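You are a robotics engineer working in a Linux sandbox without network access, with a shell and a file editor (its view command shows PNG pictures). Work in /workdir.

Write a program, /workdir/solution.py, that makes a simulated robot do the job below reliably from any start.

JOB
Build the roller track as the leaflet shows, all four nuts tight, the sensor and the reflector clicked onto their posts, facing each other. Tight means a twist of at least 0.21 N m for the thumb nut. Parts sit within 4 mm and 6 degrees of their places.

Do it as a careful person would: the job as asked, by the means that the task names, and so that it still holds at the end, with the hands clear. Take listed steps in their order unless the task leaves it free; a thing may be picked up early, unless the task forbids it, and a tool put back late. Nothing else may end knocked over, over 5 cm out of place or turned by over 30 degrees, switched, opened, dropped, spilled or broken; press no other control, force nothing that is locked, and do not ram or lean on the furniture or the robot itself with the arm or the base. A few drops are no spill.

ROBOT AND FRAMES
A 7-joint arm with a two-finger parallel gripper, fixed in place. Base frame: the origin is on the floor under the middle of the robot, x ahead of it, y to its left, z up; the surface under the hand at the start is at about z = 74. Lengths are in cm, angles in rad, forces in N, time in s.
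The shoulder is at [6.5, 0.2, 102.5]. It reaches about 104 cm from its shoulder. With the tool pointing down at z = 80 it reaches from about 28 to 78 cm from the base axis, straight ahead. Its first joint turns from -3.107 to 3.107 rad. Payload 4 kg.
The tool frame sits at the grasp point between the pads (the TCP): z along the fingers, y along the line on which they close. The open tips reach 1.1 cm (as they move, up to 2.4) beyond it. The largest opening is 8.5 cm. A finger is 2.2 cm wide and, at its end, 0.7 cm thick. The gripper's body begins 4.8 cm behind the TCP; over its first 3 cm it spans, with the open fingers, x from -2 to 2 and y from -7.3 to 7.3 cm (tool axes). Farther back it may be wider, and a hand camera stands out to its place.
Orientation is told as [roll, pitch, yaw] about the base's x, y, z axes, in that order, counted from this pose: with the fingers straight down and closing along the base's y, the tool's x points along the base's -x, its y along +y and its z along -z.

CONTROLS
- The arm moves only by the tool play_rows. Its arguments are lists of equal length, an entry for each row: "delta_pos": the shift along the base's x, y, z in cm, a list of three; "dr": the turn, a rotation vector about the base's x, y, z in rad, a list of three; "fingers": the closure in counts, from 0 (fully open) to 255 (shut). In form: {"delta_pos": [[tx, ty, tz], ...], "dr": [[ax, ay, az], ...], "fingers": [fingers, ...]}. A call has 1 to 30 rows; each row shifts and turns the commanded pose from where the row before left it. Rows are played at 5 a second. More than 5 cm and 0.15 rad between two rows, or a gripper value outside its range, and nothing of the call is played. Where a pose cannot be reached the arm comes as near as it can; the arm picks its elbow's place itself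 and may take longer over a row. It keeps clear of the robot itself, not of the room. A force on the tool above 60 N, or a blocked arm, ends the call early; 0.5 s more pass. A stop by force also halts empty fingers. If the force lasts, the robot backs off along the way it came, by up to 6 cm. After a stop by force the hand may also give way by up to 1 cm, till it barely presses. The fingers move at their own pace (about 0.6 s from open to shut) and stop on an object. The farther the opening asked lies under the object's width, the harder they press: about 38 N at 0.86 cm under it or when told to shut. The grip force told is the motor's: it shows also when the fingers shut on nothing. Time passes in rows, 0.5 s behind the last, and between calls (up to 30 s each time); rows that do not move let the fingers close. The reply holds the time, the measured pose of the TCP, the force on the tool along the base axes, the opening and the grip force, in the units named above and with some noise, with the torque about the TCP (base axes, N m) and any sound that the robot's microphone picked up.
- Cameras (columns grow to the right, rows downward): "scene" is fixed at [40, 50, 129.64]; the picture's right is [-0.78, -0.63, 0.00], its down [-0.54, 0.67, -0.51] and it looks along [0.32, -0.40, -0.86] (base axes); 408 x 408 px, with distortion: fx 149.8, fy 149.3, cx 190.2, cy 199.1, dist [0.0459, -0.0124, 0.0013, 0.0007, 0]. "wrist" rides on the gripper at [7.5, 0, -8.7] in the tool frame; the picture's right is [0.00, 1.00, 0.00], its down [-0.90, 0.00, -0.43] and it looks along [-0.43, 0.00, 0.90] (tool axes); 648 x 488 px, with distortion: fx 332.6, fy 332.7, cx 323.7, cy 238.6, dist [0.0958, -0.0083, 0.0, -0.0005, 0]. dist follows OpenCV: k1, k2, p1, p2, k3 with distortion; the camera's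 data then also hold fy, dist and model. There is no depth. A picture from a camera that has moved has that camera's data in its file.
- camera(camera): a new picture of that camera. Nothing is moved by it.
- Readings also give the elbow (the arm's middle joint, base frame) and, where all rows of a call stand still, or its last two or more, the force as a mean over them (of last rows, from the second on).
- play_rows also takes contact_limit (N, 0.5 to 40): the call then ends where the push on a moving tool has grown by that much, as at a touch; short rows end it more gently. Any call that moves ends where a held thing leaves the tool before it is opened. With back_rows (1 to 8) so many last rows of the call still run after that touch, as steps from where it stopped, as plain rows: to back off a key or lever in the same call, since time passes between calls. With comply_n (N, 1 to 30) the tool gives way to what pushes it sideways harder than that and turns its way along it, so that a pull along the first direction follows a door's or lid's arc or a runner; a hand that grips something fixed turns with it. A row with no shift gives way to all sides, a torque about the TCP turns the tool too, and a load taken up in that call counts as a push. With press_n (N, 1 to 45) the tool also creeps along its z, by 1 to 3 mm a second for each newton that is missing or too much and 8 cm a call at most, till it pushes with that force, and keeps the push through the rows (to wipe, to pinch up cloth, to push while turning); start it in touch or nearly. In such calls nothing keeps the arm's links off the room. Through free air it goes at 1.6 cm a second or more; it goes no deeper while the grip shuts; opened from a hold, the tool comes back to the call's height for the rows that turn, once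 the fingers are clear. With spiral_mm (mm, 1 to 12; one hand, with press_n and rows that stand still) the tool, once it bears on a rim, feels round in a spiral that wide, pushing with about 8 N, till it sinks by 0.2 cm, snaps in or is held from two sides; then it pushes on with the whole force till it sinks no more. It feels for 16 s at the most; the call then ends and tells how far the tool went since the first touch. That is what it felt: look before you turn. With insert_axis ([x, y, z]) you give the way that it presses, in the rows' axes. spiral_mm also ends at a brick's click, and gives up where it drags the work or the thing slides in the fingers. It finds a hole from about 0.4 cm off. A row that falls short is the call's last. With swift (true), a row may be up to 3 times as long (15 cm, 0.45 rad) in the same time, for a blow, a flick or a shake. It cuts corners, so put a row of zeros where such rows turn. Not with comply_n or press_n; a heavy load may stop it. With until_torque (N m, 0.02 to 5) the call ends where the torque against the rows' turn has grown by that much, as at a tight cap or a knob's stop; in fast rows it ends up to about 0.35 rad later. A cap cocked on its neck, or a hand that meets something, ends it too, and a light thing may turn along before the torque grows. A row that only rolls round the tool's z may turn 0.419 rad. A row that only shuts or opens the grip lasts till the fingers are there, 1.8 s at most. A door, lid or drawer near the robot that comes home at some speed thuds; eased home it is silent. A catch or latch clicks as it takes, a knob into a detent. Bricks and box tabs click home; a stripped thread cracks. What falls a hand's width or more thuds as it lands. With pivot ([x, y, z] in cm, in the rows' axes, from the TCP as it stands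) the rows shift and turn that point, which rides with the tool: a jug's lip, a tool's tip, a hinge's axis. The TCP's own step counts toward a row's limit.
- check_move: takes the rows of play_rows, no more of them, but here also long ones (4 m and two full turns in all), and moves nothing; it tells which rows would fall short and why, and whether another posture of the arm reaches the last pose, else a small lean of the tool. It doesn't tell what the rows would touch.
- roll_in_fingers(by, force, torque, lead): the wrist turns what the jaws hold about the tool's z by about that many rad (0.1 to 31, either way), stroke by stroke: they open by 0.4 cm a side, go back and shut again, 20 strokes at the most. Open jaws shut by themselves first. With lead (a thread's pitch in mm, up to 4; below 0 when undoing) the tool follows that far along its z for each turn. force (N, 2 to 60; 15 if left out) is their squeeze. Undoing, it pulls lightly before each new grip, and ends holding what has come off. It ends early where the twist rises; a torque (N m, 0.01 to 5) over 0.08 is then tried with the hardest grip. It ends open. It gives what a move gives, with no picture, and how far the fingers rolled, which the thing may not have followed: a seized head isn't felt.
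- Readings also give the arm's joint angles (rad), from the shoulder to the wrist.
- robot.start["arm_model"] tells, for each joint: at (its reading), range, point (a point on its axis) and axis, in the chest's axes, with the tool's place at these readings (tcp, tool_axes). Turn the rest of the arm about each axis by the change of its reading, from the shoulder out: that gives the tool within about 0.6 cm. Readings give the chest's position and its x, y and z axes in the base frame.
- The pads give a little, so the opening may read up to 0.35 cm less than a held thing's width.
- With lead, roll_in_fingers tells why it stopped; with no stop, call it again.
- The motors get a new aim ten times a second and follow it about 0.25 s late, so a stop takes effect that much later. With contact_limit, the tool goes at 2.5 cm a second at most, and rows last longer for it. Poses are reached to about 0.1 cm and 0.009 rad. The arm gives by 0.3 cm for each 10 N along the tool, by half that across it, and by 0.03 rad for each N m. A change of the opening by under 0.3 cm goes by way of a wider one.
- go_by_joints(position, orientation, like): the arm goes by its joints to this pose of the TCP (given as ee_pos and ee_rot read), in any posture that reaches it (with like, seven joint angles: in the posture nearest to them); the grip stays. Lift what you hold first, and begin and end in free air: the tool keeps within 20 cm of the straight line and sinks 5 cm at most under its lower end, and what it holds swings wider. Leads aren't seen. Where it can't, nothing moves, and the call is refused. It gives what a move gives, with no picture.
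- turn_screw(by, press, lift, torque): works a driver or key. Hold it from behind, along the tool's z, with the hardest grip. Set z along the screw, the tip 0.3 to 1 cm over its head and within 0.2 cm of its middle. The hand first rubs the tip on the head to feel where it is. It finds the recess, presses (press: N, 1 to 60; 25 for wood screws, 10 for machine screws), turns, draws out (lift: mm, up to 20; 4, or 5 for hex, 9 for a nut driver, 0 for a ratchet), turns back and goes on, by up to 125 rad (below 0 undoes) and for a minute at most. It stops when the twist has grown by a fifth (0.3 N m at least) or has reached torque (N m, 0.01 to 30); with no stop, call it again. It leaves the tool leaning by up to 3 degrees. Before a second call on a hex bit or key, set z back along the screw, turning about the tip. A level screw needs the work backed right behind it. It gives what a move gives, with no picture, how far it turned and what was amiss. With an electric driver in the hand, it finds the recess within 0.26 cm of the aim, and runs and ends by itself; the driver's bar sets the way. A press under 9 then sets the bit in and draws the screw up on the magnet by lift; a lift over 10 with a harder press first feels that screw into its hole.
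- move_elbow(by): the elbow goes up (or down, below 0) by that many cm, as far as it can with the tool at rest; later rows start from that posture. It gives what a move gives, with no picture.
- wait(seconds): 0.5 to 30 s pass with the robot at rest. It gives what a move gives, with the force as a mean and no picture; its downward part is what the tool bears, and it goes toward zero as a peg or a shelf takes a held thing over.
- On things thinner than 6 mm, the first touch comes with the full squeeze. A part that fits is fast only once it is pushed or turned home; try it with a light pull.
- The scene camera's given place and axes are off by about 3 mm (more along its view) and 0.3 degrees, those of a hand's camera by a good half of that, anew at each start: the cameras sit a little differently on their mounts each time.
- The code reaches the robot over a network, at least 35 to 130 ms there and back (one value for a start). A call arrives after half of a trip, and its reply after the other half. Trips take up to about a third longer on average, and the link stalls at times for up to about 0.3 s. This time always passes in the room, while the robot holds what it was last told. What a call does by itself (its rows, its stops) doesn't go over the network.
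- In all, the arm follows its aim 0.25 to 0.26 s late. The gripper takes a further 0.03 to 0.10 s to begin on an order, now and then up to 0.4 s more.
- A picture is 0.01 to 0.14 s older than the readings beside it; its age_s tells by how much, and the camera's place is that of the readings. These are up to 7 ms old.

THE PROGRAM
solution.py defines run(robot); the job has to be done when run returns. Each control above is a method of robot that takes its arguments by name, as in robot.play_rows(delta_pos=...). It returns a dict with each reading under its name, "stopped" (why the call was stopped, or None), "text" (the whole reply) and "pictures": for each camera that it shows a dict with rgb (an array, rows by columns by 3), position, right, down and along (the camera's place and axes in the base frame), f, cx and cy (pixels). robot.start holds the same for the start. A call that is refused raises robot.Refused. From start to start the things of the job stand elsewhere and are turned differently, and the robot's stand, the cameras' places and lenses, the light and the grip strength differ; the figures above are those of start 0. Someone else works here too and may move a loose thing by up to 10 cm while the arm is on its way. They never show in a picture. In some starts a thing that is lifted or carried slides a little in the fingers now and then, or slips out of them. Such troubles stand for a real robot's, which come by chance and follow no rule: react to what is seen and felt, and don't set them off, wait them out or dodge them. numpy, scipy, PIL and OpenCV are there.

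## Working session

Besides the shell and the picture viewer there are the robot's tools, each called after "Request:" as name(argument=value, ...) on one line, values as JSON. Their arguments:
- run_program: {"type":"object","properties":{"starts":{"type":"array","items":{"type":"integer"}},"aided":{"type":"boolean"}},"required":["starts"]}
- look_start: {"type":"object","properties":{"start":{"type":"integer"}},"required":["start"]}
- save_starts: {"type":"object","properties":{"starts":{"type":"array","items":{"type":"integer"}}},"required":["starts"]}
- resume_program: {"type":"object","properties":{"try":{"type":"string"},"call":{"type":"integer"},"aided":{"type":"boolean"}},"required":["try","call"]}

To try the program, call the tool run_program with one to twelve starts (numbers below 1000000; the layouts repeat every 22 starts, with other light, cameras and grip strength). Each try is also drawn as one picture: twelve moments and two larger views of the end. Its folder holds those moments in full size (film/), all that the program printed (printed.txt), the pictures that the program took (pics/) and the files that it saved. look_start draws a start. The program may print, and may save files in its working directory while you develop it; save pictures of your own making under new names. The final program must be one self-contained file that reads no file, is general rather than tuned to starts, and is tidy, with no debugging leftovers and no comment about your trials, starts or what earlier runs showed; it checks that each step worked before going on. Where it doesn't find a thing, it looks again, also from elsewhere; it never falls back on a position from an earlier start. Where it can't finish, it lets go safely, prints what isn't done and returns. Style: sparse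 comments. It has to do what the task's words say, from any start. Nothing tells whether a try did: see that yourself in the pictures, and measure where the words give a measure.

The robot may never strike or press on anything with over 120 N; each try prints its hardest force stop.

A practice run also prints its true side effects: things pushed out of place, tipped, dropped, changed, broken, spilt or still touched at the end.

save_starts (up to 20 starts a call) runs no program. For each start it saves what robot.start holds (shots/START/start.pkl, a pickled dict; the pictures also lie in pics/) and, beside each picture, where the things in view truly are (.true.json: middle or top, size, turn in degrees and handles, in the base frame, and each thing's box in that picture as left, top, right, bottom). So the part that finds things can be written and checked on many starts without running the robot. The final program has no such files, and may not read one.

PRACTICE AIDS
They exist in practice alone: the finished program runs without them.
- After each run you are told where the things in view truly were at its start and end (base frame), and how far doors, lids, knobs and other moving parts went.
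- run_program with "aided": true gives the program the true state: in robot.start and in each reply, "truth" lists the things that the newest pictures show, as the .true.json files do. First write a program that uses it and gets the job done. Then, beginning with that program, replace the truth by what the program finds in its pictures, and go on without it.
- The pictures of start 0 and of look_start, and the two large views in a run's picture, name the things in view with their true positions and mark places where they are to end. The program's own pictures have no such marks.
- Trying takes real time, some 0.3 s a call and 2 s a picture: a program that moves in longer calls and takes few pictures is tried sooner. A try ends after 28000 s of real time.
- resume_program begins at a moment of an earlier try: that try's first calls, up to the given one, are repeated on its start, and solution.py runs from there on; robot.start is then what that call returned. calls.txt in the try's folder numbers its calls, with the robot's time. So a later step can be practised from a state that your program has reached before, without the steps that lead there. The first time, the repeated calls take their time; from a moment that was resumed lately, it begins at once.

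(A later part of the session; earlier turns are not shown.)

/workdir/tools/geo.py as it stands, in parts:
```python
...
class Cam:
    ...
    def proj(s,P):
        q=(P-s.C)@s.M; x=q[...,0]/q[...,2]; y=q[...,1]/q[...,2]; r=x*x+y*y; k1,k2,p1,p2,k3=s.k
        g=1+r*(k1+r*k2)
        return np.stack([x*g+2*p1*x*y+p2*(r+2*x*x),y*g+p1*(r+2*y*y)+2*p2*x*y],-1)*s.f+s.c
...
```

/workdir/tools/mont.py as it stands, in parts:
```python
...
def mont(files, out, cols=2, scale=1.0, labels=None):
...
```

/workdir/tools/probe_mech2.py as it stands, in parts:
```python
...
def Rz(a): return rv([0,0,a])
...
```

Request:
run_program(starts=[0,1,2,3,4,5,6,9,11,12], aided=true)

```text
start 0: the program ran to its end; ended at 50 s after 31 calls; force stops 0; side effects: none; picture: runs/012_start0/film.png
truly, at the start (base frame, cm): track frame middle [51.1, 6.2, 78.4], turned -87.0 degrees; steel roller middle [30.8, -4.7, 75.2], turned -78.0 degrees; steel roller middle [40.9, -24.6, 76.4], turned -97.0 degrees; steel roller middle [51.9, -25.9, 76.4], turned -97.0 degrees; steel roller middle [62.0, -34.2, 76.3], turned 85.0 degrees; brake roller middle [46.4, -25.2, 76.4], turned -97.0 degrees; steel roller middle [70.2, -12.4, 75.2], turned -91.0 degrees; guide rail middle [49.5, 29.4, 75.1], turned 0.0 degrees; guide rail middle [59.2, 39.0, 75.1], turned -5.0 degrees; end stop middle [32.3, 17.2, 76.7], turned 6.0 degrees; thumb nut middle [56.8, 46.7, 74.9], turned 158.0 degrees; thumb nut middle [45.1, 54.0, 74.9], turned -35.0 degrees; thumb nut middle [64.9, 45.4, 74.9], turned -116.0 degrees; thumb nut middle [73.9, 31.2, 74.9], turned 51.0 degrees; light sensor middle [34.3, 38.0, 76.1], turned -78.0 degrees; reflector middle [37.5, 47.5, 76.1], turned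 155.0 degrees
truly, at the end (base frame, cm): track frame middle [51.1, 6.2, 78.4], turned -87.0 degrees; steel roller middle [30.8, -4.7, 75.2], turned -78.0 degrees; steel roller middle [40.9, -24.6, 76.4], turned -97.0 degrees; steel roller middle [51.9, -25.9, 76.4], turned -97.0 degrees; steel roller middle [62.0, -34.2, 76.3], turned 85.0 degrees; brake roller middle [46.4, -25.2, 76.4], turned -97.0 degrees; steel roller middle [70.2, -12.4, 75.2], turned -91.0 degrees; guide rail middle [49.5, 29.4, 75.1], turned 0.0 degrees; guide rail middle [59.2, 39.0, 75.1], turned -5.0 degrees; end stop middle [32.3, 17.2, 76.7], turned 6.0 degrees; thumb nut middle [56.8, 46.7, 74.9], turned 158.0 degrees; thumb nut middle [45.1, 54.0, 74.9], turned -35.0 degrees; thumb nut middle [64.9, 45.4, 74.9], turned -116.0 degrees; thumb nut middle [73.9, 31.2, 74.9], turned 51.0 degrees; light sensor middle [34.3, 38.0, 76.1], turned -78.0 degrees; reflector middle [37.5, 47.5, 76.1], turned 155.0 degrees

start 1: the program ran to its end; ended at 53 s after 33 calls; force stops 0; side effects: none; picture: runs/012_start1/film.png
truly, at the start (base frame, cm): track frame middle [55.5, 17.1, 78.4], turned -91.0 degrees; steel roller middle [34.5, -11.1, 75.2], turned -81.0 degrees; steel roller middle [44.7, -15.2, 76.4], turned -76.0 degrees; steel roller middle [55.4, -12.6, 76.4], turned -76.0 degrees; steel roller middle [60.8, -11.2, 76.4], turned -76.0 degrees; brake roller middle [50.1, -13.9, 76.4], turned -76.0 degrees; steel roller middle [72.3, -9.7, 75.2], turned -166.0 degrees; guide rail middle [53.1, 41.1, 75.1], turned 12.0 degrees; guide rail middle [62.1, 49.8, 75.1], turned -7.0 degrees; end stop middle [37.6, 23.5, 76.7], turned 9.0 degrees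; thumb nut middle [44.3, 55.9, 74.9], turned -88.0 degrees; thumb nut middle [75.5, 39.2, 74.9], turned 108.0 degrees; thumb nut middle [73.2, 28.2, 74.9], turned 47.0 degrees; thumb nut middle [61.3, 72.6, 74.9], turned 80.0 degrees; light sensor middle [65.9, 59.2, 76.1], turned -41.0 degrees; reflector middle [43.6, 60.9, 76.1], turned 177.0 degrees
truly, at the end (base frame, cm): track frame middle [55.5, 17.1, 78.4], turned -91.0 degrees; steel roller middle [34.5, -11.1, 75.2], turned -81.0 degrees; steel roller middle [44.7, -15.2, 76.4], turned -76.0 degrees; steel roller middle [55.4, -12.6, 76.4], turned -76.0 degrees; steel roller middle [60.8, -11.2, 76.4], turned -76.0 degrees; brake roller middle [50.1, -13.9, 76.4], turned -76.0 degrees; steel roller middle [72.3, -9.7, 75.2], turned -166.0 degrees; guide rail middle [53.1, 41.1, 75.1], turned 12.0 degrees; guide rail middle [62.1, 49.8, 75.1], turned -7.0 degrees; end stop middle [37.6, 23.5, 76.7], turned 9.0 degrees; thumb nut middle [44.3, 55.9, 74.9], turned -88.0 degrees; thumb nut middle [75.5, 39.2, 74.9], turned 108.0 degrees; thumb nut middle [73.2, 28.2, 74.9], turned 47.0 degrees; thumb nut middle [61.3, 72.6, 74.9], turned 80.0 degrees; light sensor middle [65.9, 59.2, 76.1], turned -41.0 degrees; reflector middle [43.6, 60.9, 76.1], turned 177.0 degrees

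start 2: the program ran to its end; ended at 47 s after 32 calls; force stops 0; side effects: none; picture: runs/012_start2/film.png
truly, at the start (base frame, cm): track frame middle [57.6, 0.9, 78.4], turned -93.0 degrees; steel roller middle [32.4, -22.6, 75.2], turned 89.0 degrees; steel roller middle [41.6, -31.1, 76.4], turned -101.0 degrees; steel roller middle [52.4, -33.2, 76.4], turned -101.0 degrees; steel roller middle [57.8, -34.3, 76.4], turned -101.0 degrees; brake roller middle [47.0, -32.2, 76.4], turned -101.0 degrees; steel roller middle [72.0, -38.6, 75.2], turned -155.0 degrees; guide rail middle [45.4, 23.2, 75.1], turned 7.0 degrees; guide rail middle [50.7, 30.1, 75.1], turned -1.0 degrees; end stop middle [34.3, 2.4, 76.7], turned 18.0 degrees; thumb nut middle [51.9, 39.6, 74.9], turned 170.0 degrees; thumb nut middle [68.0, 37.9, 74.9], turned 107.0 degrees; thumb nut middle [32.0, 34.3, 74.9], turned 120.0 degrees; thumb nut middle [34.6, 47.0, 74.9], turned 179.0 degrees; light sensor middle [35.1, 40.7, 76.1], turned 142.0 degrees; reflector middle [61.3, 54.5, 76.1], turned -86.0 degrees
truly, at the end (base frame, cm): track frame middle [57.6, 0.9, 78.4], turned -93.0 degrees; steel roller middle [57.8, -34.3, 76.4], turned -101.0 degrees; steel roller middle [72.0, -38.6, 75.2], turned -155.0 degrees; guide rail middle [45.4, 23.2, 75.1], turned 7.0 degrees; guide rail middle [50.7, 30.1, 75.1], turned -1.0 degrees; end stop middle [34.3, 2.4, 76.7], turned 18.0 degrees; thumb nut middle [51.9, 39.6, 74.9], turned 170.0 degrees; thumb nut middle [68.0, 37.9, 74.9], turned 107.0 degrees; thumb nut middle [32.0, 34.3, 74.9], turned 120.0 degrees; thumb nut middle [34.6, 47.0, 74.9], turned 179.0 degrees; light sensor middle [35.1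, 40.7, 76.1], turned 142.0 degrees; reflector middle [61.3, 54.5, 76.1], turned -86.0 degrees; roller track leaflet middle [87.3, 1.9, 87.3], turned -90.0 degrees

start 3: the program ran to its end; ended at 51 s after 33 calls; force stops 0; side effects: none; picture: runs/012_start3/film.png
truly, at the start (base frame, cm): track frame middle [64.0, 5.7, 78.4], turned 85.0 degrees; steel roller middle [51.8, -24.5, 76.4], turned -96.0 degrees; steel roller middle [57.3, -25.1, 76.4], turned -96.0 degrees; steel roller middle [68.2, -26.3, 76.4], turned -96.0 degrees; steel roller middle [73.7, -26.9, 76.4], turned -96.0 degrees; brake roller middle [62.7, -25.7, 76.4], turned -96.0 degrees; steel roller middle [85.8, -30.1, 75.2], turned 52.0 degrees; guide rail middle [59.3, 27.0, 75.1], turned -1.0 degrees; guide rail middle [66.1, 37.4, 75.1], turned 6.0 degrees; end stop middle [44.3, 5.3, 76.7], turned -5.0 degrees; thumb nut middle [74.7, 50.0, 74.9], turned -146.0 degrees; thumb nut middle [47.5, 32.0, 74.9], turned -80.0 degrees; thumb nut middle [42.5, 35.9, 74.9], turned -18.0 degrees; thumb nut middle [58.1, 55.7, 74.9], turned 13.0 degrees; light sensor middle [46.5, 45.4, 76.1], turned 92.0 degrees; reflector middle [61.0, 46.6, 76.1], turned -33.0 degrees
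truly, at the end (base frame, cm): track frame middle [64.0, 5.7, 78.4], turned 85.0 degrees; steel roller middle [51.8, -24.5, 76.4], turned -96.0 degrees; steel roller middle [57.3, -25.1, 76.4], turned -96.0 degrees; steel roller middle [68.2, -26.3, 76.4], turned -96.0 degrees; steel roller middle [73.7, -26.9, 76.4], turned -96.0 degrees; brake roller middle [62.7, -25.7, 76.4], turned -96.0 degrees; steel roller middle [85.8, -30.1, 75.2], turned 52.0 degrees; guide rail middle [59.3, 27.0, 75.1], turned -1.0 degrees; guide rail middle [66.1, 37.4, 75.1], turned 6.0 degrees; end stop middle [44.3, 5.3, 76.7], turned -5.0 degrees; thumb nut middle [47.5, 32.0, 74.9], turned -80.0 degrees; thumb nut middle [42.5, 35.9, 74.9], turned -18.0 degrees; light sensor middle [46.5, 45.4, 76.1], turned 92.0 degrees; reflector middle [61.0, 46.6, 76.1], turned -33.0 degrees; roller track leaflet middle [96.7, 9.4, 87.3], turned -92.0 degrees; roller rest middle [65.5, -26.0, 75.2], turned -96.0 degrees

start 4: the program ran to its end; ended at 53 s after 33 calls; force stops 0; side effects: none; picture: runs/012_start4/film.png
truly, at the start (base frame, cm): track frame middle [66.4, -1.0, 78.4], turned 93.0 degrees; steel roller middle [42.4, -32.4, 75.2], turned 91.0 degrees; steel roller middle [51.5, -32.4, 76.4], turned -91.0 degrees; steel roller middle [62.5, -32.6, 76.4], turned -91.0 degrees; steel roller middle [68.0, -32.7, 76.4], turned -91.0 degrees; brake roller middle [57.0, -32.5, 76.4], turned -91.0 degrees; steel roller middle [82.1, -32.5, 75.2], turned -77.0 degrees; guide rail middle [57.5, 25.2, 75.1], turned -5.0 degrees; guide rail middle [58.1, 47.5, 75.1], turned 81.0 degrees; end stop middle [47.7, -9.9, 76.7], turned -3.0 degrees; thumb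 nut middle [48.0, 16.5, 74.9], turned -150.0 degrees; thumb nut middle [79.1, 26.2, 74.9], turned 174.0 degrees; thumb nut middle [69.7, 30.6, 74.9], turned 0.0 degrees; thumb nut middle [67.3, 36.1, 74.9], turned -148.0 degrees; light sensor middle [68.1, 50.2, 76.1], turned 41.0 degrees; reflector middle [41.4, 46.2, 76.1], turned 162.0 degrees
truly, at the end (base frame, cm): track frame middle [66.4, -1.0, 78.4], turned 93.0 degrees; steel roller middle [42.4, -32.4, 75.2], turned 91.0 degrees; steel roller middle [51.5, -32.4, 76.4], turned -91.0 degrees; steel roller middle [62.5, -32.6, 76.4], turned -91.0 degrees; steel roller middle [68.0, -32.7, 76.4], turned -91.0 degrees; brake roller middle [57.0, -32.5, 76.4], turned -91.0 degrees; steel roller middle [82.1, -32.5, 75.2], turned -77.0 degrees; guide rail middle [57.5, 25.2, 75.1], turned -5.0 degrees; guide rail middle [58.1, 47.5, 75.1], turned 81.0 degrees; end stop middle [47.7, -9.9, 76.7], turned -3.0 degrees; thumb nut middle [79.1, 26.2, 74.9], turned 174.0 degrees; light sensor middle [68.1, 50.2, 76.1], turned 41.0 degrees; reflector middle [41.4, 46.2, 76.1], turned 162.0 degrees; roller track leaflet middle [92.7, 5.4, 87.3], turned -91.0 degrees; roller rest middle [59.7, -32.5, 75.2], turned -91.0 degrees

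start 5: the program ran to its end; ended at 53 s after 33 calls; force stops 0; side effects: none; picture: runs/012_start5/film.png
truly, at the start (base frame, cm): track frame middle [67.8, 1.9, 78.4], turned -91.0 degrees; steel roller middle [45.3, -15.1, 75.2], turned 92.0 degrees; steel roller middle [56.9, -25.5, 76.4], turned -93.0 degrees; steel roller middle [67.9, -26.1, 76.4], turned -93.0 degrees; steel roller middle [72.8, -36.1, 76.0], turned 87.0 degrees; brake roller middle [62.4, -25.8, 76.4], turned -93.0 degrees; steel roller middle [78.9, -26.7, 76.4], turned -93.0 degrees; guide rail middle [56.0, 23.2, 75.1], turned 5.0 degrees; guide rail middle [59.9, 28.3, 75.1], turned 0.0 degrees; end stop middle [45.3, 5.3, 76.7], turned 24.0 degrees; thumb nut middle [49.7, 43.4, 74.9], turned -144.0 degrees; thumb nut middle [47.1, 37.5, 74.9], turned 139.0 degrees; thumb nut middle [64.5, 34.9, 74.9], turned -65.0 degrees; thumb nut middle [78.7, 29.6, 74.9], turned 85.0 degrees; light sensor middle [76.0, 23.2, 76.1], turned -127.0 degrees; reflector middle [50.0, 52.8, 76.1], turned 131.0 degrees
truly, at the end (base frame, cm): track frame middle [67.8, 1.9, 78.4], turned -91.0 degrees; steel roller middle [45.3, -15.1, 75.2], turned 92.0 degrees; steel roller middle [56.9, -25.5, 76.4], turned -93.0 degrees; steel roller middle [67.9, -26.1, 76.4], turned -93.0 degrees; steel roller middle [72.8, -36.1, 76.0], turned 87.0 degrees; brake roller middle [62.4, -25.8, 76.4], turned -93.0 degrees; steel roller middle [78.9, -26.7, 76.4], turned -93.0 degrees; guide rail middle [56.0, 23.2, 75.1], turned 5.0 degrees; guide rail middle [59.9, 28.3, 75.1], turned 0.0 degrees; end stop middle [45.3, 5.3, 76.7], turned 24.0 degrees; thumb nut middle [78.7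, 29.6, 74.9], turned 85.0 degrees; light sensor middle [76.0, 23.2, 76.1], turned -127.0 degrees; reflector middle [50.0, 52.8, 76.1], turned 131.0 degrees; roller track leaflet middle [96.2, 6.0, 87.3], turned -94.0 degrees; roller rest middle [65.1, -25.9, 75.2], turned -93.0 degrees

start 6: the program ran to its end; ended at 53 s after 32 calls; force stops 0; side effects: none; picture: runs/012_start6/film.png
truly, at the start (base frame, cm): track frame middle [53.7, -8.2, 78.4], turned -91.0 degrees; steel roller middle [47.3, -29.4, 75.2], turned 179.0 degrees; steel roller middle [40.2, -43.0, 76.4], turned -102.0 degrees; steel roller middle [67.6, -50.3, 75.2], turned 89.0 degrees; steel roller middle [55.0, -53.3, 76.3], turned -101.0 degrees; brake roller middle [45.6, -44.1, 76.4], turned -102.0 degrees; steel roller middle [61.7, -47.4, 76.4], turned -102.0 degrees; guide rail middle [55.3, 12.9, 75.1], turned -7.0 degrees; guide rail middle [58.0, 20.2, 75.1], turned -5.0 degrees; end stop middle [33.8, -1.6, 76.7], turned -26.0 degrees; thumb nut middle [44.8, 36.5, 74.9], turned -100.0 degrees; thumb nut middle [37.6, 17.1, 74.9], turned 12.0 degrees; thumb nut middle [39.5, 34.2, 74.9], turned -59.0 degrees; thumb nut middle [52.8, 27.7, 74.9], turned 18.0 degrees; light sensor middle [55.9, 33.0, 76.1], turned -166.0 degrees; reflector middle [66.1, 35.3, 76.1], turned -91.0 degrees
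truly, at the end (base frame, cm): track frame middle [53.7, -8.2, 78.4], turned -91.0 degrees; steel roller middle [47.3, -29.4, 75.2], turned 179.0 degrees; steel roller middle [40.2, -43.0, 76.4], turned -102.0 degrees; steel roller middle [67.6, -50.3, 75.2], turned 89.0 degrees; steel roller middle [55.0, -53.3, 76.3], turned -101.0 degrees; brake roller middle [45.6, -44.1, 76.4], turned -102.0 degrees; steel roller middle [61.7, -47.4, 76.4], turned -102.0 degrees; guide rail middle [55.3, 12.9, 75.1], turned -7.0 degrees; guide rail middle [58.0, 20.2, 75.1], turned -5.0 degrees; end stop middle [33.8, -1.6, 76.7], turned -26.0 degrees; thumb nut middle [44.8, 36.5, 74.9], turned -100.0 degrees; thumb nut middle [37.6, 17.1, 74.9], turned 12.0 degrees; thumb nut middle [39.5, 34.2, 74.9], turned -59.0 degrees; thumb nut middle [52.8, 27.7, 74.9], turned 18.0 degrees; light sensor middle [55.9, 33.0, 76.1], turned -166.0 degrees; reflector middle [66.1, 35.3, 76.1], turned -91.0 degrees

start 9: the program ran to its end; ended at 49 s after 31 calls; force stops 0; side effects: none; picture: runs/012_start9/film.png
truly, at the start (base frame, cm): track frame middle [50.3, 3.5, 78.4], turned -89.0 degrees; steel roller middle [37.0, -26.2, 76.4], turned -103.0 degrees; steel roller middle [42.3, -27.5, 76.4], turned -103.0 degrees; steel roller middle [53.1, -30.0, 76.4], turned -103.0 degrees; steel roller middle [58.4, -31.2, 76.4], turned -103.0 degrees; brake roller middle [31.3, -22.0, 75.2], turned -85.0 degrees; steel roller middle [68.3, -37.7, 75.2], turned -149.0 degrees; guide rail middle [29.8, 15.8, 75.1], turned 92.0 degrees; guide rail middle [48.9, 58.6, 75.1], turned -87.0 degrees; end stop middle [34.2, 11.0, 76.7], turned 0.0 degrees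; thumb nut middle [40.5, 46.6, 74.9], turned 29.0 degrees; thumb nut middle [67.4, 15.7, 74.9], turned 1.0 degrees; thumb nut middle [43.8, 24.2, 74.9], turned 70.0 degrees; thumb nut middle [65.3, 32.1, 74.9], turned -48.0 degrees; light sensor middle [52.3, 40.0, 76.1], turned 73.0 degrees; reflector middle [38.3, 33.0, 76.1], turned 113.0 degrees
truly, at the end (base frame, cm): track frame middle [50.3, 3.5, 78.4], turned -89.0 degrees; steel roller middle [37.0, -26.2, 76.4], turned -103.0 degrees; steel roller middle [42.3, -27.5, 76.4], turned -103.0 degrees; steel roller middle [53.1, -30.0, 76.4], turned -103.0 degrees; steel roller middle [58.4, -31.2, 76.4], turned -103.0 degrees; brake roller middle [31.3, -22.0, 75.2], turned -85.0 degrees; steel roller middle [68.3, -37.7, 75.2], turned -149.0 degrees; guide rail middle [29.8, 15.8, 75.1], turned 92.0 degrees; guide rail middle [48.9, 58.6, 75.1], turned -87.0 degrees; end stop middle [34.2, 11.0, 76.7], turned 0.0 degrees; thumb nut middle [40.5, 46.6, 74.9], turned 29.0 degrees; thumb nut middle [67.4, 15.7, 74.9], turned 1.0 degrees; thumb nut middle [43.8, 24.2, 74.9], turned 70.0 degrees; thumb nut middle [65.3, 32.1, 74.9], turned -48.0 degrees; light sensor middle [52.3, 40.0, 76.1], turned 73.0 degrees; reflector middle [38.3, 33.0, 76.1], turned 113.0 degrees

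start 11: the program ran to its end; ended at 50 s after 33 calls; force stops 0; side effects: none; picture: runs/012_start11/film.png
truly, at the start (base frame, cm): track frame middle [61.3, 1.4, 78.4], turned -84.0 degrees; steel roller middle [39.2, -38.3, 76.4], turned -75.0 degrees; steel roller middle [44.5, -36.9, 76.4], turned -75.0 degrees; steel roller middle [55.1, -34.1, 76.4], turned -75.0 degrees; steel roller middle [60.4, -32.7, 76.4], turned -75.0 degrees; brake roller middle [74.3, -30.0, 75.2], turned -90.0 degrees; steel roller middle [65.8, -31.3, 76.4], turned -75.0 degrees; guide rail middle [57.2, 21.8, 75.1], turned 0.0 degrees; guide rail middle [54.5, 28.8, 75.1], turned -1.0 degrees; end stop middle [39.3, -3.7, 76.7], turned 3.0 degrees; thumb nut middle [54.9, 35.6, 74.9], turned 153.0 degrees; thumb nut middle [39.7, 10.6, 74.9], turned -104.0 degrees; thumb nut middle [56.8, 47.2, 74.9], turned 17.0 degrees; thumb nut middle [46.3, 34.3, 74.9], turned 169.0 degrees; light sensor middle [39.2, 47.7, 76.1], turned -79.0 degrees; reflector middle [62.1, 40.4, 76.1], turned -157.0 degrees
truly, at the end (base frame, cm): track frame middle [61.3, 1.4, 78.4], turned -84.0 degrees; steel roller middle [39.2, -38.3, 76.4], turned -75.0 degrees; steel roller middle [44.5, -36.9, 76.4], turned -75.0 degrees; steel roller middle [55.1, -34.1, 76.4], turned -75.0 degrees; steel roller middle [60.4, -32.7, 76.4], turned -75.0 degrees; brake roller middle [74.3, -30.0, 75.2], turned -90.0 degrees; steel roller middle [65.8, -31.3, 76.4], turned -75.0 degrees; guide rail middle [57.2, 21.8, 75.1], turned 0.0 degrees; guide rail middle [54.5, 28.8, 75.1], turned -1.0 degrees; end stop middle [39.3, -3.7, 76.7], turned 3.0 degrees; thumb nut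 middle [54.9, 35.6, 74.9], turned 153.0 degrees; thumb nut middle [39.7, 10.6, 74.9], turned -104.0 degrees; thumb nut middle [56.8, 47.2, 74.9], turned 17.0 degrees; thumb nut middle [46.3, 34.3, 74.9], turned 169.0 degrees; light sensor middle [39.2, 47.7, 76.1], turned -79.0 degrees; reflector middle [62.1, 40.4, 76.1], turned -157.0 degrees

start 12: the program ran to its end; ended at 50 s after 31 calls; force stops 0; side effects: none; picture: runs/012_start12/film.png
truly, at the start (base frame, cm): track frame middle [52.7, -1.5, 78.4], turned 99.0 degrees; steel roller middle [35.7, -34.0, 76.4], turned -98.0 degrees; steel roller middle [41.2, -34.8, 76.4], turned -98.0 degrees; steel roller middle [73.0, -33.2, 75.2], turned -80.0 degrees; steel roller middle [57.5, -37.2, 76.4], turned -98.0 degrees; brake roller middle [46.6, -35.6, 76.4], turned -98.0 degrees; steel roller middle [63.0, -38.0, 76.4], turned -98.0 degrees; guide rail middle [40.5, 37.2, 75.1], turned -82.0 degrees; guide rail middle [65.6, 30.3, 75.1], turned 8.0 degrees; end stop middle [32.4, 8.3, 76.7], turned -1.0 degrees; thumb nut middle [63.9, 20.3, 74.9], turned 53.0 degrees; thumb nut middle [32.3, 21.2, 74.9], turned -15.0 degrees; thumb nut middle [58.5, 48.0, 74.9], turned -74.0 degrees; thumb nut middle [49.9, 45.6, 74.9], turned 80.0 degrees; light sensor middle [49.1, 37.3, 76.1], turned -84.0 degrees; reflector middle [61.8, 37.0, 76.1], turned -16.0 degrees
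truly, at the end (base frame, cm): track frame middle [52.7, -1.5, 78.4], turned 99.0 degrees; steel roller middle [35.7, -34.0, 76.4], turned -98.0 degrees; steel roller middle [41.2, -34.8, 76.4], turned -98.0 degrees; steel roller middle [73.0, -33.2, 75.2], turned -80.0 degrees; steel roller middle [57.5, -37.2, 76.4], turned -98.0 degrees; brake roller middle [46.6, -35.6, 76.4], turned -98.0 degrees; steel roller middle [63.0, -38.0, 76.4], turned -98.0 degrees; guide rail middle [40.5, 37.2, 75.1], turned -82.0 degrees; guide rail middle [65.6, 30.3, 75.1], turned 8.0 degrees; end stop middle [32.4, 8.3, 76.7], turned -1.0 degrees; thumb nut middle [63.9, 20.3, 74.9], turned 53.0 degrees; thumb nut middle [32.3, 21.2, 74.9], turned -15.0 degrees; thumb nut middle [58.5, 48.0, 74.9], turned -74.0 degrees; thumb nut middle [49.9, 45.6, 74.9], turned 80.0 degrees; light sensor middle [49.1, 37.3, 76.1], turned -84.0 degrees; reflector middle [61.8, 37.0, 76.1], turned -16.0 degrees
```

```bash
cd /workdir && cat > tools/data.py <<'E'
import pickle,glob,os
def survey(n):
    for d in ('011','012','013','014'):
        f=f'/workdir/runs/{d}_start{n}/shots.pkl'
        if os.path.exists(f): return pickle.load(open(f,'rb'))
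E
python3 - <<'E'
import sys; sys.path.insert(0,'tools')
from data import *; from mont import mont
ims=[]
for n in range(13):
    S=survey(n); ims.append(S[-1]['pictures']['wrist']['rgb'][0:330,100:620,::-1].copy())
mont(ims[:12],'view/a.png',4,.85)
E
```

```text
(no output)
```

View /workdir/view/a.png

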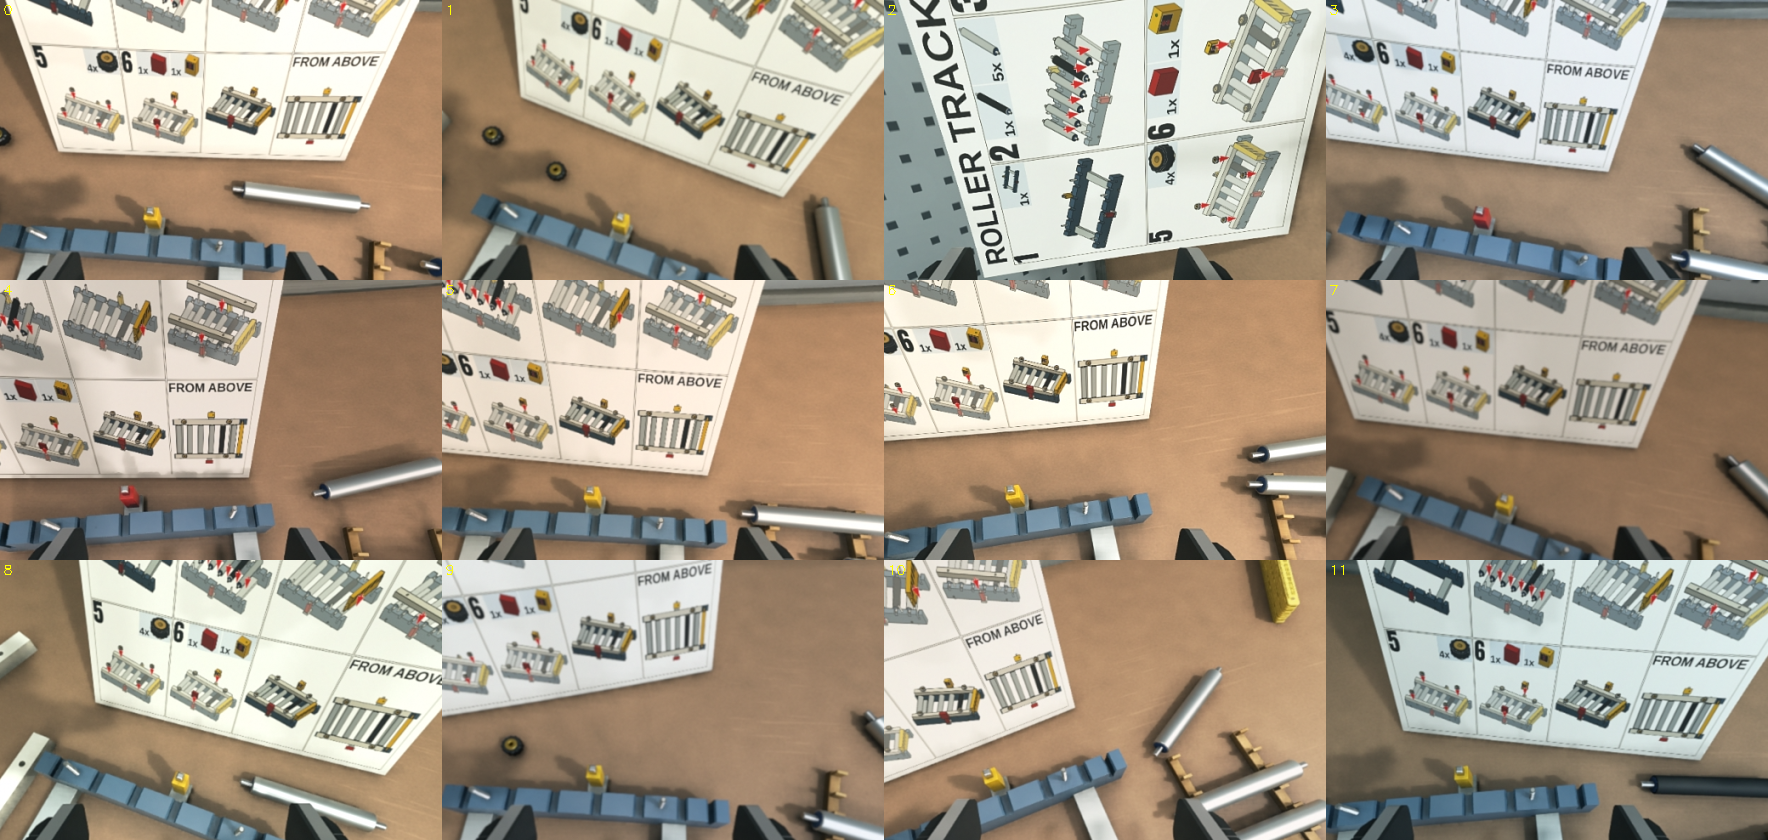

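```bash
cd /workdir && python3 - <<'E'
import sys; sys.path.insert(0,'tools')
from data import *; import numpy as np
for n in range(13):
    S=survey(n)
    if n in (2,):
        for s in S: print(s['tag'],s['state']['ee_pos'],s['state']['ee_rot'],s['state']['joint angles'],s['state']['stopped'])
    print(n,'j3',[round(s['state']['joint angles'][2],1) for s in S],[s['state']['stopped'] for s in S if s['state']['stopped']],open(f'runs/012_start{n}/printed.txt').read() if n not in(7,8,10) else '')
E
tail -8 runs/012_start2/calls.txt | cut -c1-250
```

```text
0 j3 [0.2, -0.1, -0.4, -0.6, -0.4, -0.2, 0.0, 0.2, -0.2, -0.6, -1.0, -0.8] [] 
1 j3 [0.5, 0.2, -0.1, -0.2, -0.0, 0.2, 0.3, 0.6, 0.2, -0.2, -0.5, -0.4] [] 
survey [29.38, -23.2, 112.87] [0.002, 0.438, 2.358] [-1.29, -0.295, -0.33, 1.906, -0.187, 1.086, 0.222] None
survey [39.0, 0.6, 113.06] [0.007, 0.438, -3.124] [-1.445, -0.534, -0.733, 1.89, -0.653, 1.342, 0.792] None
survey [28.44, 24.11, 113.0] [-0.002, 0.442, -2.323] [-1.009, -0.731, -0.7, 1.897, -0.862, 1.623, 1.086] None
survey [45.53, 51.7, 112.94] [0.0, 0.433, -2.226] [-1.728, -0.894, -1.47, 0.97, -1.276, 1.644, 0.569] None
survey [67.7, 20.14, 112.95] [-0.007, 0.44, -2.824] [-2.325, -0.878, -1.496, 0.99, -1.255, 1.621, 0.581] None
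survey [68.45, -18.21, 113.0] [-0.004, 0.443, 2.857] [-2.922, -0.88, -1.492, 0.986, -1.257, 1.62, 0.574] None
survey [60.63, -29.81, 112.98] [0.004, 0.441, 2.644] [-3.058, -0.836, -1.487, 1.107, -1.183, 1.581, 0.632] None
frame [69.61, 19.69, 97.53] [-0.159, 0.035, 1.197] [-2.466, -1.204, -1.401, 0.726, -1.363, 1.806, -1.812] None
frame [72.4, 19.87, 97.51] [-0.159, 0.03, 2.703] [-2.651, -1.161, -1.604, 0.581, -1.457, 1.812, -0.351] None
frame [72.21, 21.27, 97.45] [-0.161, 0.035, -2.783] [-2.902, -1.196, -1.738, 0.047, -1.56, 1.927, 0.108] None
frame [71.4, 21.16, 97.3] [-0.157, 0.045, -2.531] [-2.915, -1.201, -1.745, 0.019, -1.566, 1.953, 0.344] None
leaflet [75.94, 13.81, 100.41] [-0.946, -0.066, 1.459] [-2.122, -1.222, -1.45, 1.642, -1.833, 0.904, -0.86] None
2 j3 [-0.3, -0.7, -0.7, -1.5, -1.5, -1.5, -1.5, -1.4, -1.6, -1.7, -1.7, -1.4] [] 
3 j3 [0.5, 0.2, -0.1, -0.2, -0.0, 0.2, 0.4, 0.6, 0.2, -0.1, -0.4, -0.2] [] 
4 j3 [0.4, 0.1, -0.1, -0.3, -0.1, 0.1, 0.3, 0.5, 0.2, -0.1, -0.5, -0.2] [] 
5 j3 [0.5, 0.2, -0.1, -0.2, -0.1, 0.2, 0.3, 0.5, 0.2, -0.1, -0.4, -0.1] [] 
6 j3 [0.5, 0.2, -0.1, -0.2, -0.0, 0.1, 0.3, 0.5, 0.2, -0.2, -0.6, -0.5] [] 
7 j3 [0.0, -0.3, -0.5, -0.8, -0.7, -0.5, -0.4, -0.1, -0.5, -0.9, -1.3, -0.6] [] 
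8 j3 [0.0, -0.3, -0.5, -0.8, -0.7, -0.5, -0.4, -0.1, -0.4, -0.8, -1.2, -0.4] [] 
9 j3 [0.2, -0.1, -0.4, -0.5, -0.4, -0.2, -0.0, 0.1, -0.2, -0.6, -1.0, -0.9] [] 
10 j3 [0.1, -0.3, -0.7, -0.9, -0.8, -0.7, -0.6, -0.3, -0.6, -1.0, -1.3, -0.5] [] 
11 j3 [0.4, 0.1, -0.2, -0.3, -0.1, 0.1, 0.2, 0.5, 0.1, -0.3, -0.6, -0.3] [] 
12 j3 [0.4, 0.1, -0.2, -0.4, -0.2, -0.0, 0.2, 0.4, 0.0, -0.4, -0.7, -0.8] [] 
25 38.8 s play_rows
26 38.9 s camera
27 40.4 s play_rows
28 41.9 s play_rows
29 42.0 s camera
30 44.6 s play_rows
31 47.2 s play_rows
32 47.3 s camera
```

```bash
cd /workdir
cat > tools/colstat.py <<'E'
import sys; sys.path.insert(0,'tools')
from data import *; from geo import *; from mont import mont
import numpy as np
def feat(rgb):
    L=np.log(cv2.GaussianBlur(rgb,(0,0),.7).astype(np.float32)+6)
    return np.dstack([L[...,0]-L[...,1],L[...,2]-L[...,1],L.mean(2)])
cols={'track frame':(200,100,0),'brake roller':(0,0,0),'steel roller':(150,150,150),'guide rail':(0,160,0),'end stop':(0,200,220),'thumb nut':(100,0,100),'light sensor':(0,130,255),'reflector':(0,0,255),'table':(80,120,170)}
A=np.full((600,700,3),255,np.uint8); B=A.copy()
pts=[]
for n in range(13):
    S=survey(n); tb=[]
    for s in S[:11]:
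        c=Cam(s['pictures']['wrist']); f=feat(c.rgb); g=f[:290:3,::3].reshape(-1,3)
        m=(g[:,0]>.1)&(g[:,1]<-.08)&(g[:,1]>-.7); t=np.median(g[m],0); tb.append(t)
    tb=np.array(tb); print(n,tb.mean(0).round(2),tb.std(0).round(3))
    for s,t in zip(S[:11],tb):
        c=Cam(s['pictures']['wrist']); f=feat(c.rgb)-t; rng=np.random.default_rng(0)
        g=f[:290].reshape(-1,3)[rng.integers(0,290*648,60)]; pts+=[('table',x) for x in g if np.hypot(*x[:2])<.22]
        for o in s['truth0']:
            k=o['name']; u=rng.uniform(-1,1,(8,3))
            if k=='track frame': P=np.c_[u[:,0]*14,np.sign(u[:,1])*9+u[:,1]*.5,u[:,2]*0+.3]
            elif 'roller' in k: P=u*[6.5,.7,0]
            elif k=='guide rail': P=u*[9,.6,.6]
            elif k=='end stop': P=u*[.3,6,0]+[0,0,2.6]
            elif k=='thumb nut': P=np.c_[np.cos(u[:,0]*3)*1.1,np.sin(u[:,0]*3)*1.1,u[:,0]*0+.5]
            else: P=u*[.8,.4,1.2]
            W=P@Rz(np.radians(o['yaw'])).T+o['centre']
            if ((W-c.C)@c.M)[:,2].min()<5: continue
            uv=c.proj(W).round().astype(int); uv=uv[(uv>2).all(1)&(uv<[645,290]).all(1)]
            pts+=[(k,x) for x in f[uv[:,1],uv[:,0]]]
np.random.default_rng(0).shuffle(idx:=np.arange(len(pts)))
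for i in idx:
    k,x=pts[i]
    cv2.circle(A,(int(250+x[0]*300),int(280-x[1]*220)),1,cols[k],-1)
    cv2.circle(B,(int(350+x[1]*250),int(200-x[2]*150)),1,cols[k],-1)
for v in np.arange(-2,2,.5):
    cv2.line(A,(int(250+v*300),0),(int(250+v*300),600),(200,200,200)); cv2.line(A,(0,int(280-v*220)),(700,int(280-v*220)),(200,200,200))
    cv2.line(B,(int(350+v*250),0),(int(350+v*250),600),(200,200,200)); cv2.line(B,(0,int(200-v*150)),(700,int(200-v*150)),(200,200,200))
mont([A,B],'view/a.png',2,1)
for k in cols:
    X=np.array([x for kk,x in pts if kk==k]); print(k,len(X),np.percentile(X,[5,25,50,75,95],axis=0).T.round(2).tolist())
E
python3 tools/colstat.py
```

```text
0 [ 0.22 -0.25  4.95] [0.009 0.011 0.114]
1 [ 0.2  -0.28  4.9 ] [0.009 0.01  0.092]
2 [ 0.15 -0.24  4.86] [0.003 0.006 0.125]
3 [ 0.14 -0.18  4.82] [0.006 0.008 0.098]
4 [ 0.23 -0.23  4.65] [0.01  0.011 0.096]
5 [ 0.24 -0.27  4.82] [0.008 0.01  0.104]
6 [ 0.22 -0.26  4.87] [0.007 0.011 0.119]
7 [ 0.21 -0.24  4.7 ] [0.01  0.011 0.12 ]
8 [ 0.17 -0.26  4.95] [0.008 0.008 0.12 ]
9 [ 0.18 -0.2   4.83] [0.007 0.008 0.112]
10 [ 0.21 -0.24  4.82] [0.007 0.01  0.101]
11 [ 0.12 -0.2   4.86] [0.003 0.006 0.081]
12 [ 0.16 -0.2   4.79] [0.008 0.012 0.099]
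track frame 524 [[-0.57, -0.49, -0.45, -0.4, -0.29], [0.26, 0.35, 0.37, 0.39, 0.41], [-1.3, -0.54, -0.14, 0.02, 0.2]]
brake roller 254 [[-0.35, -0.32, -0.3, -0.27, -0.24], [0.21, 0.23, 0.24, 0.26, 0.27], [-1.07, -0.88, -0.73, -0.58, -0.41]]
steel roller 1278 [[-0.27, -0.24, -0.22, -0.2, -0.16], [0.17, 0.21, 0.22, 0.24, 0.26], [-0.26, 0.11, 0.46, 0.64, 0.84]]
guide rail 601 [[-0.22, -0.19, -0.18, -0.17, -0.16], [0.16, 0.18, 0.19, 0.21, 0.24], [0.42, 0.6, 0.64, 0.68, 0.75]]
end stop 259 [[-0.17, -0.1, -0.08, -0.06, -0.01], [-1.31, -1.04, -0.88, -0.73, -0.4], [-0.03, 0.13, 0.21, 0.29, 0.4]]
thumb nut 1079 [[-0.3, -0.24, -0.18, -0.12, -0.06], [-0.21, 0.02, 0.09, 0.16, 0.23], [-1.24, -0.96, -0.79, -0.58, -0.2]]
light sensor 232 [[-0.13, -0.05, -0.01, 0.06, 0.1], [-1.5, -1.3, -1.1, -0.96, -0.51], [-0.88, -0.43, -0.06, 0.09, 0.23]]
reflector 231 [[-0.02, 0.63, 0.85, 1.0, 1.1], [0.04, 0.1, 0.14, 0.17, 0.19], [-0.73, -0.4, -0.22, -0.05, 0.26]]
table 5453 [[-0.11, -0.03, -0.0, 0.01, 0.02], [-0.03, -0.01, 0.01, 0.03, 0.07], [-0.68, -0.14, -0.0, 0.09, 0.24]]
```

View /workdir/view/a.png

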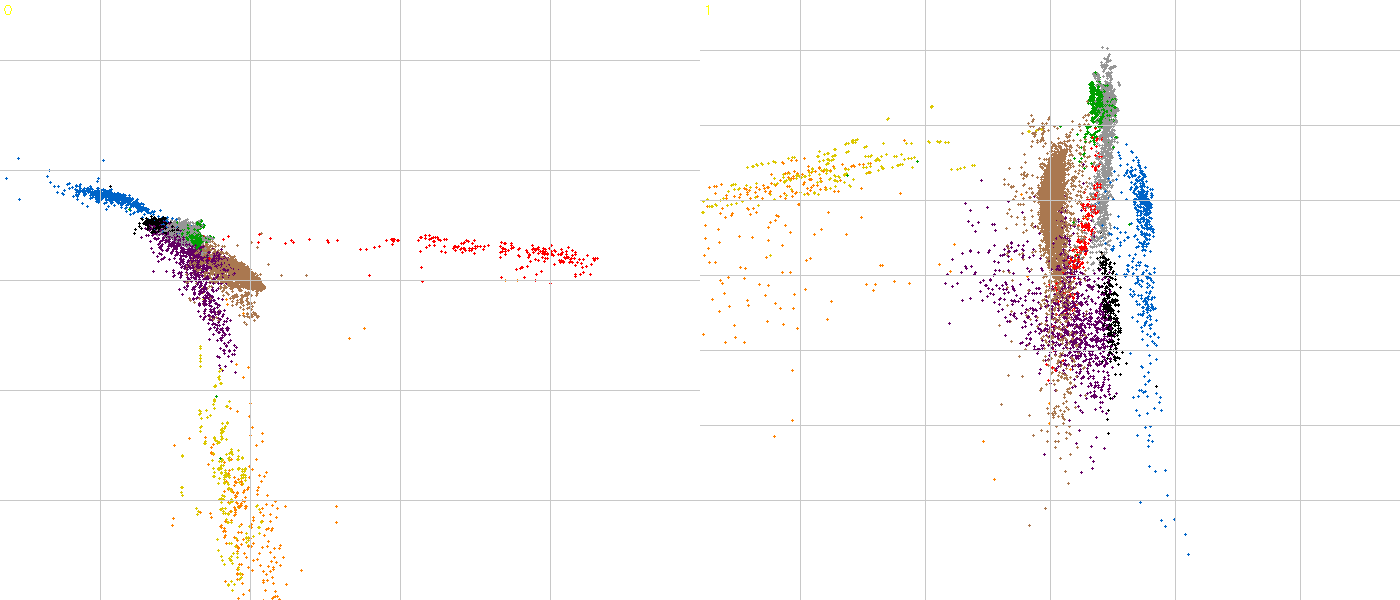

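```bash
cd /workdir && python3 - <<'E'
import sys,glob,json; sys.path.insert(0,'tools')
from geo import *; from mont import mont
out={}
for f in ['runs/006_start0','runs/006_start22','runs/005_start0']+glob.glob('runs/007_*'):
    S=pickle.load(open(f+'/shots.pkl','rb')); n=int(f.split('start')[1])%22
    T=json.load(open(f'shots/{n}/pics/000_scene.true.json'))['things']
    for s in S:
        if 'wrist' not in s['pictures']: continue
        c=Cam(s['pictures']['wrist'])
        for t in T:
            if t['name'] not in('light sensor','reflector'): continue
            o=np.array(t['centre']); q=(o-c.C)@c.M
            if q[2]<5 or q[2]>30: continue
            uv=c.proj(o); r=333*3.2/q[2]
            if (uv<r).any() or uv[0]>648-r or uv[1]>330-r*.5 or (uv[1]>270 and abs(uv[0]-324)>70): continue
            v=(c.C-o)@Rz(np.radians(t['yaw'])); v/=np.linalg.norm(v)
            if abs(v[1])<.3: continue
            im=cv2.getRectSubPix(c.rgb,(int(2*r),int(2*r)),tuple(map(float,uv))); im=cv2.resize(im,(190,190),interpolation=cv2.INTER_CUBIC)[...,::-1].copy()
            P=lambda p:tuple(int(x) for x in (c.proj(o+Rz(np.radians(t['yaw']))@p)-uv)*95/r+95)
            cv2.line(im,P([0,0,2.1]),P([1,0,2.1]),(255,0,0)); cv2.line(im,P([0,0,2.1]),P([0,1,2.1]),(0,255,0))
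            out.setdefault((t['name'],v[1]>0),[]).append((-abs(v[1])/q[2],im,f"{t['name'][:3]} vy={v[1]:.1f}"))
L=[]
for k in sorted(out): L+=(sorted(out[k],key=lambda x:x[0])*6)[:6]
mont([x[1] for x in L],'view/a.png',6,1,labels=[x[2] for x in L])
E
```

```text
(no output)
```

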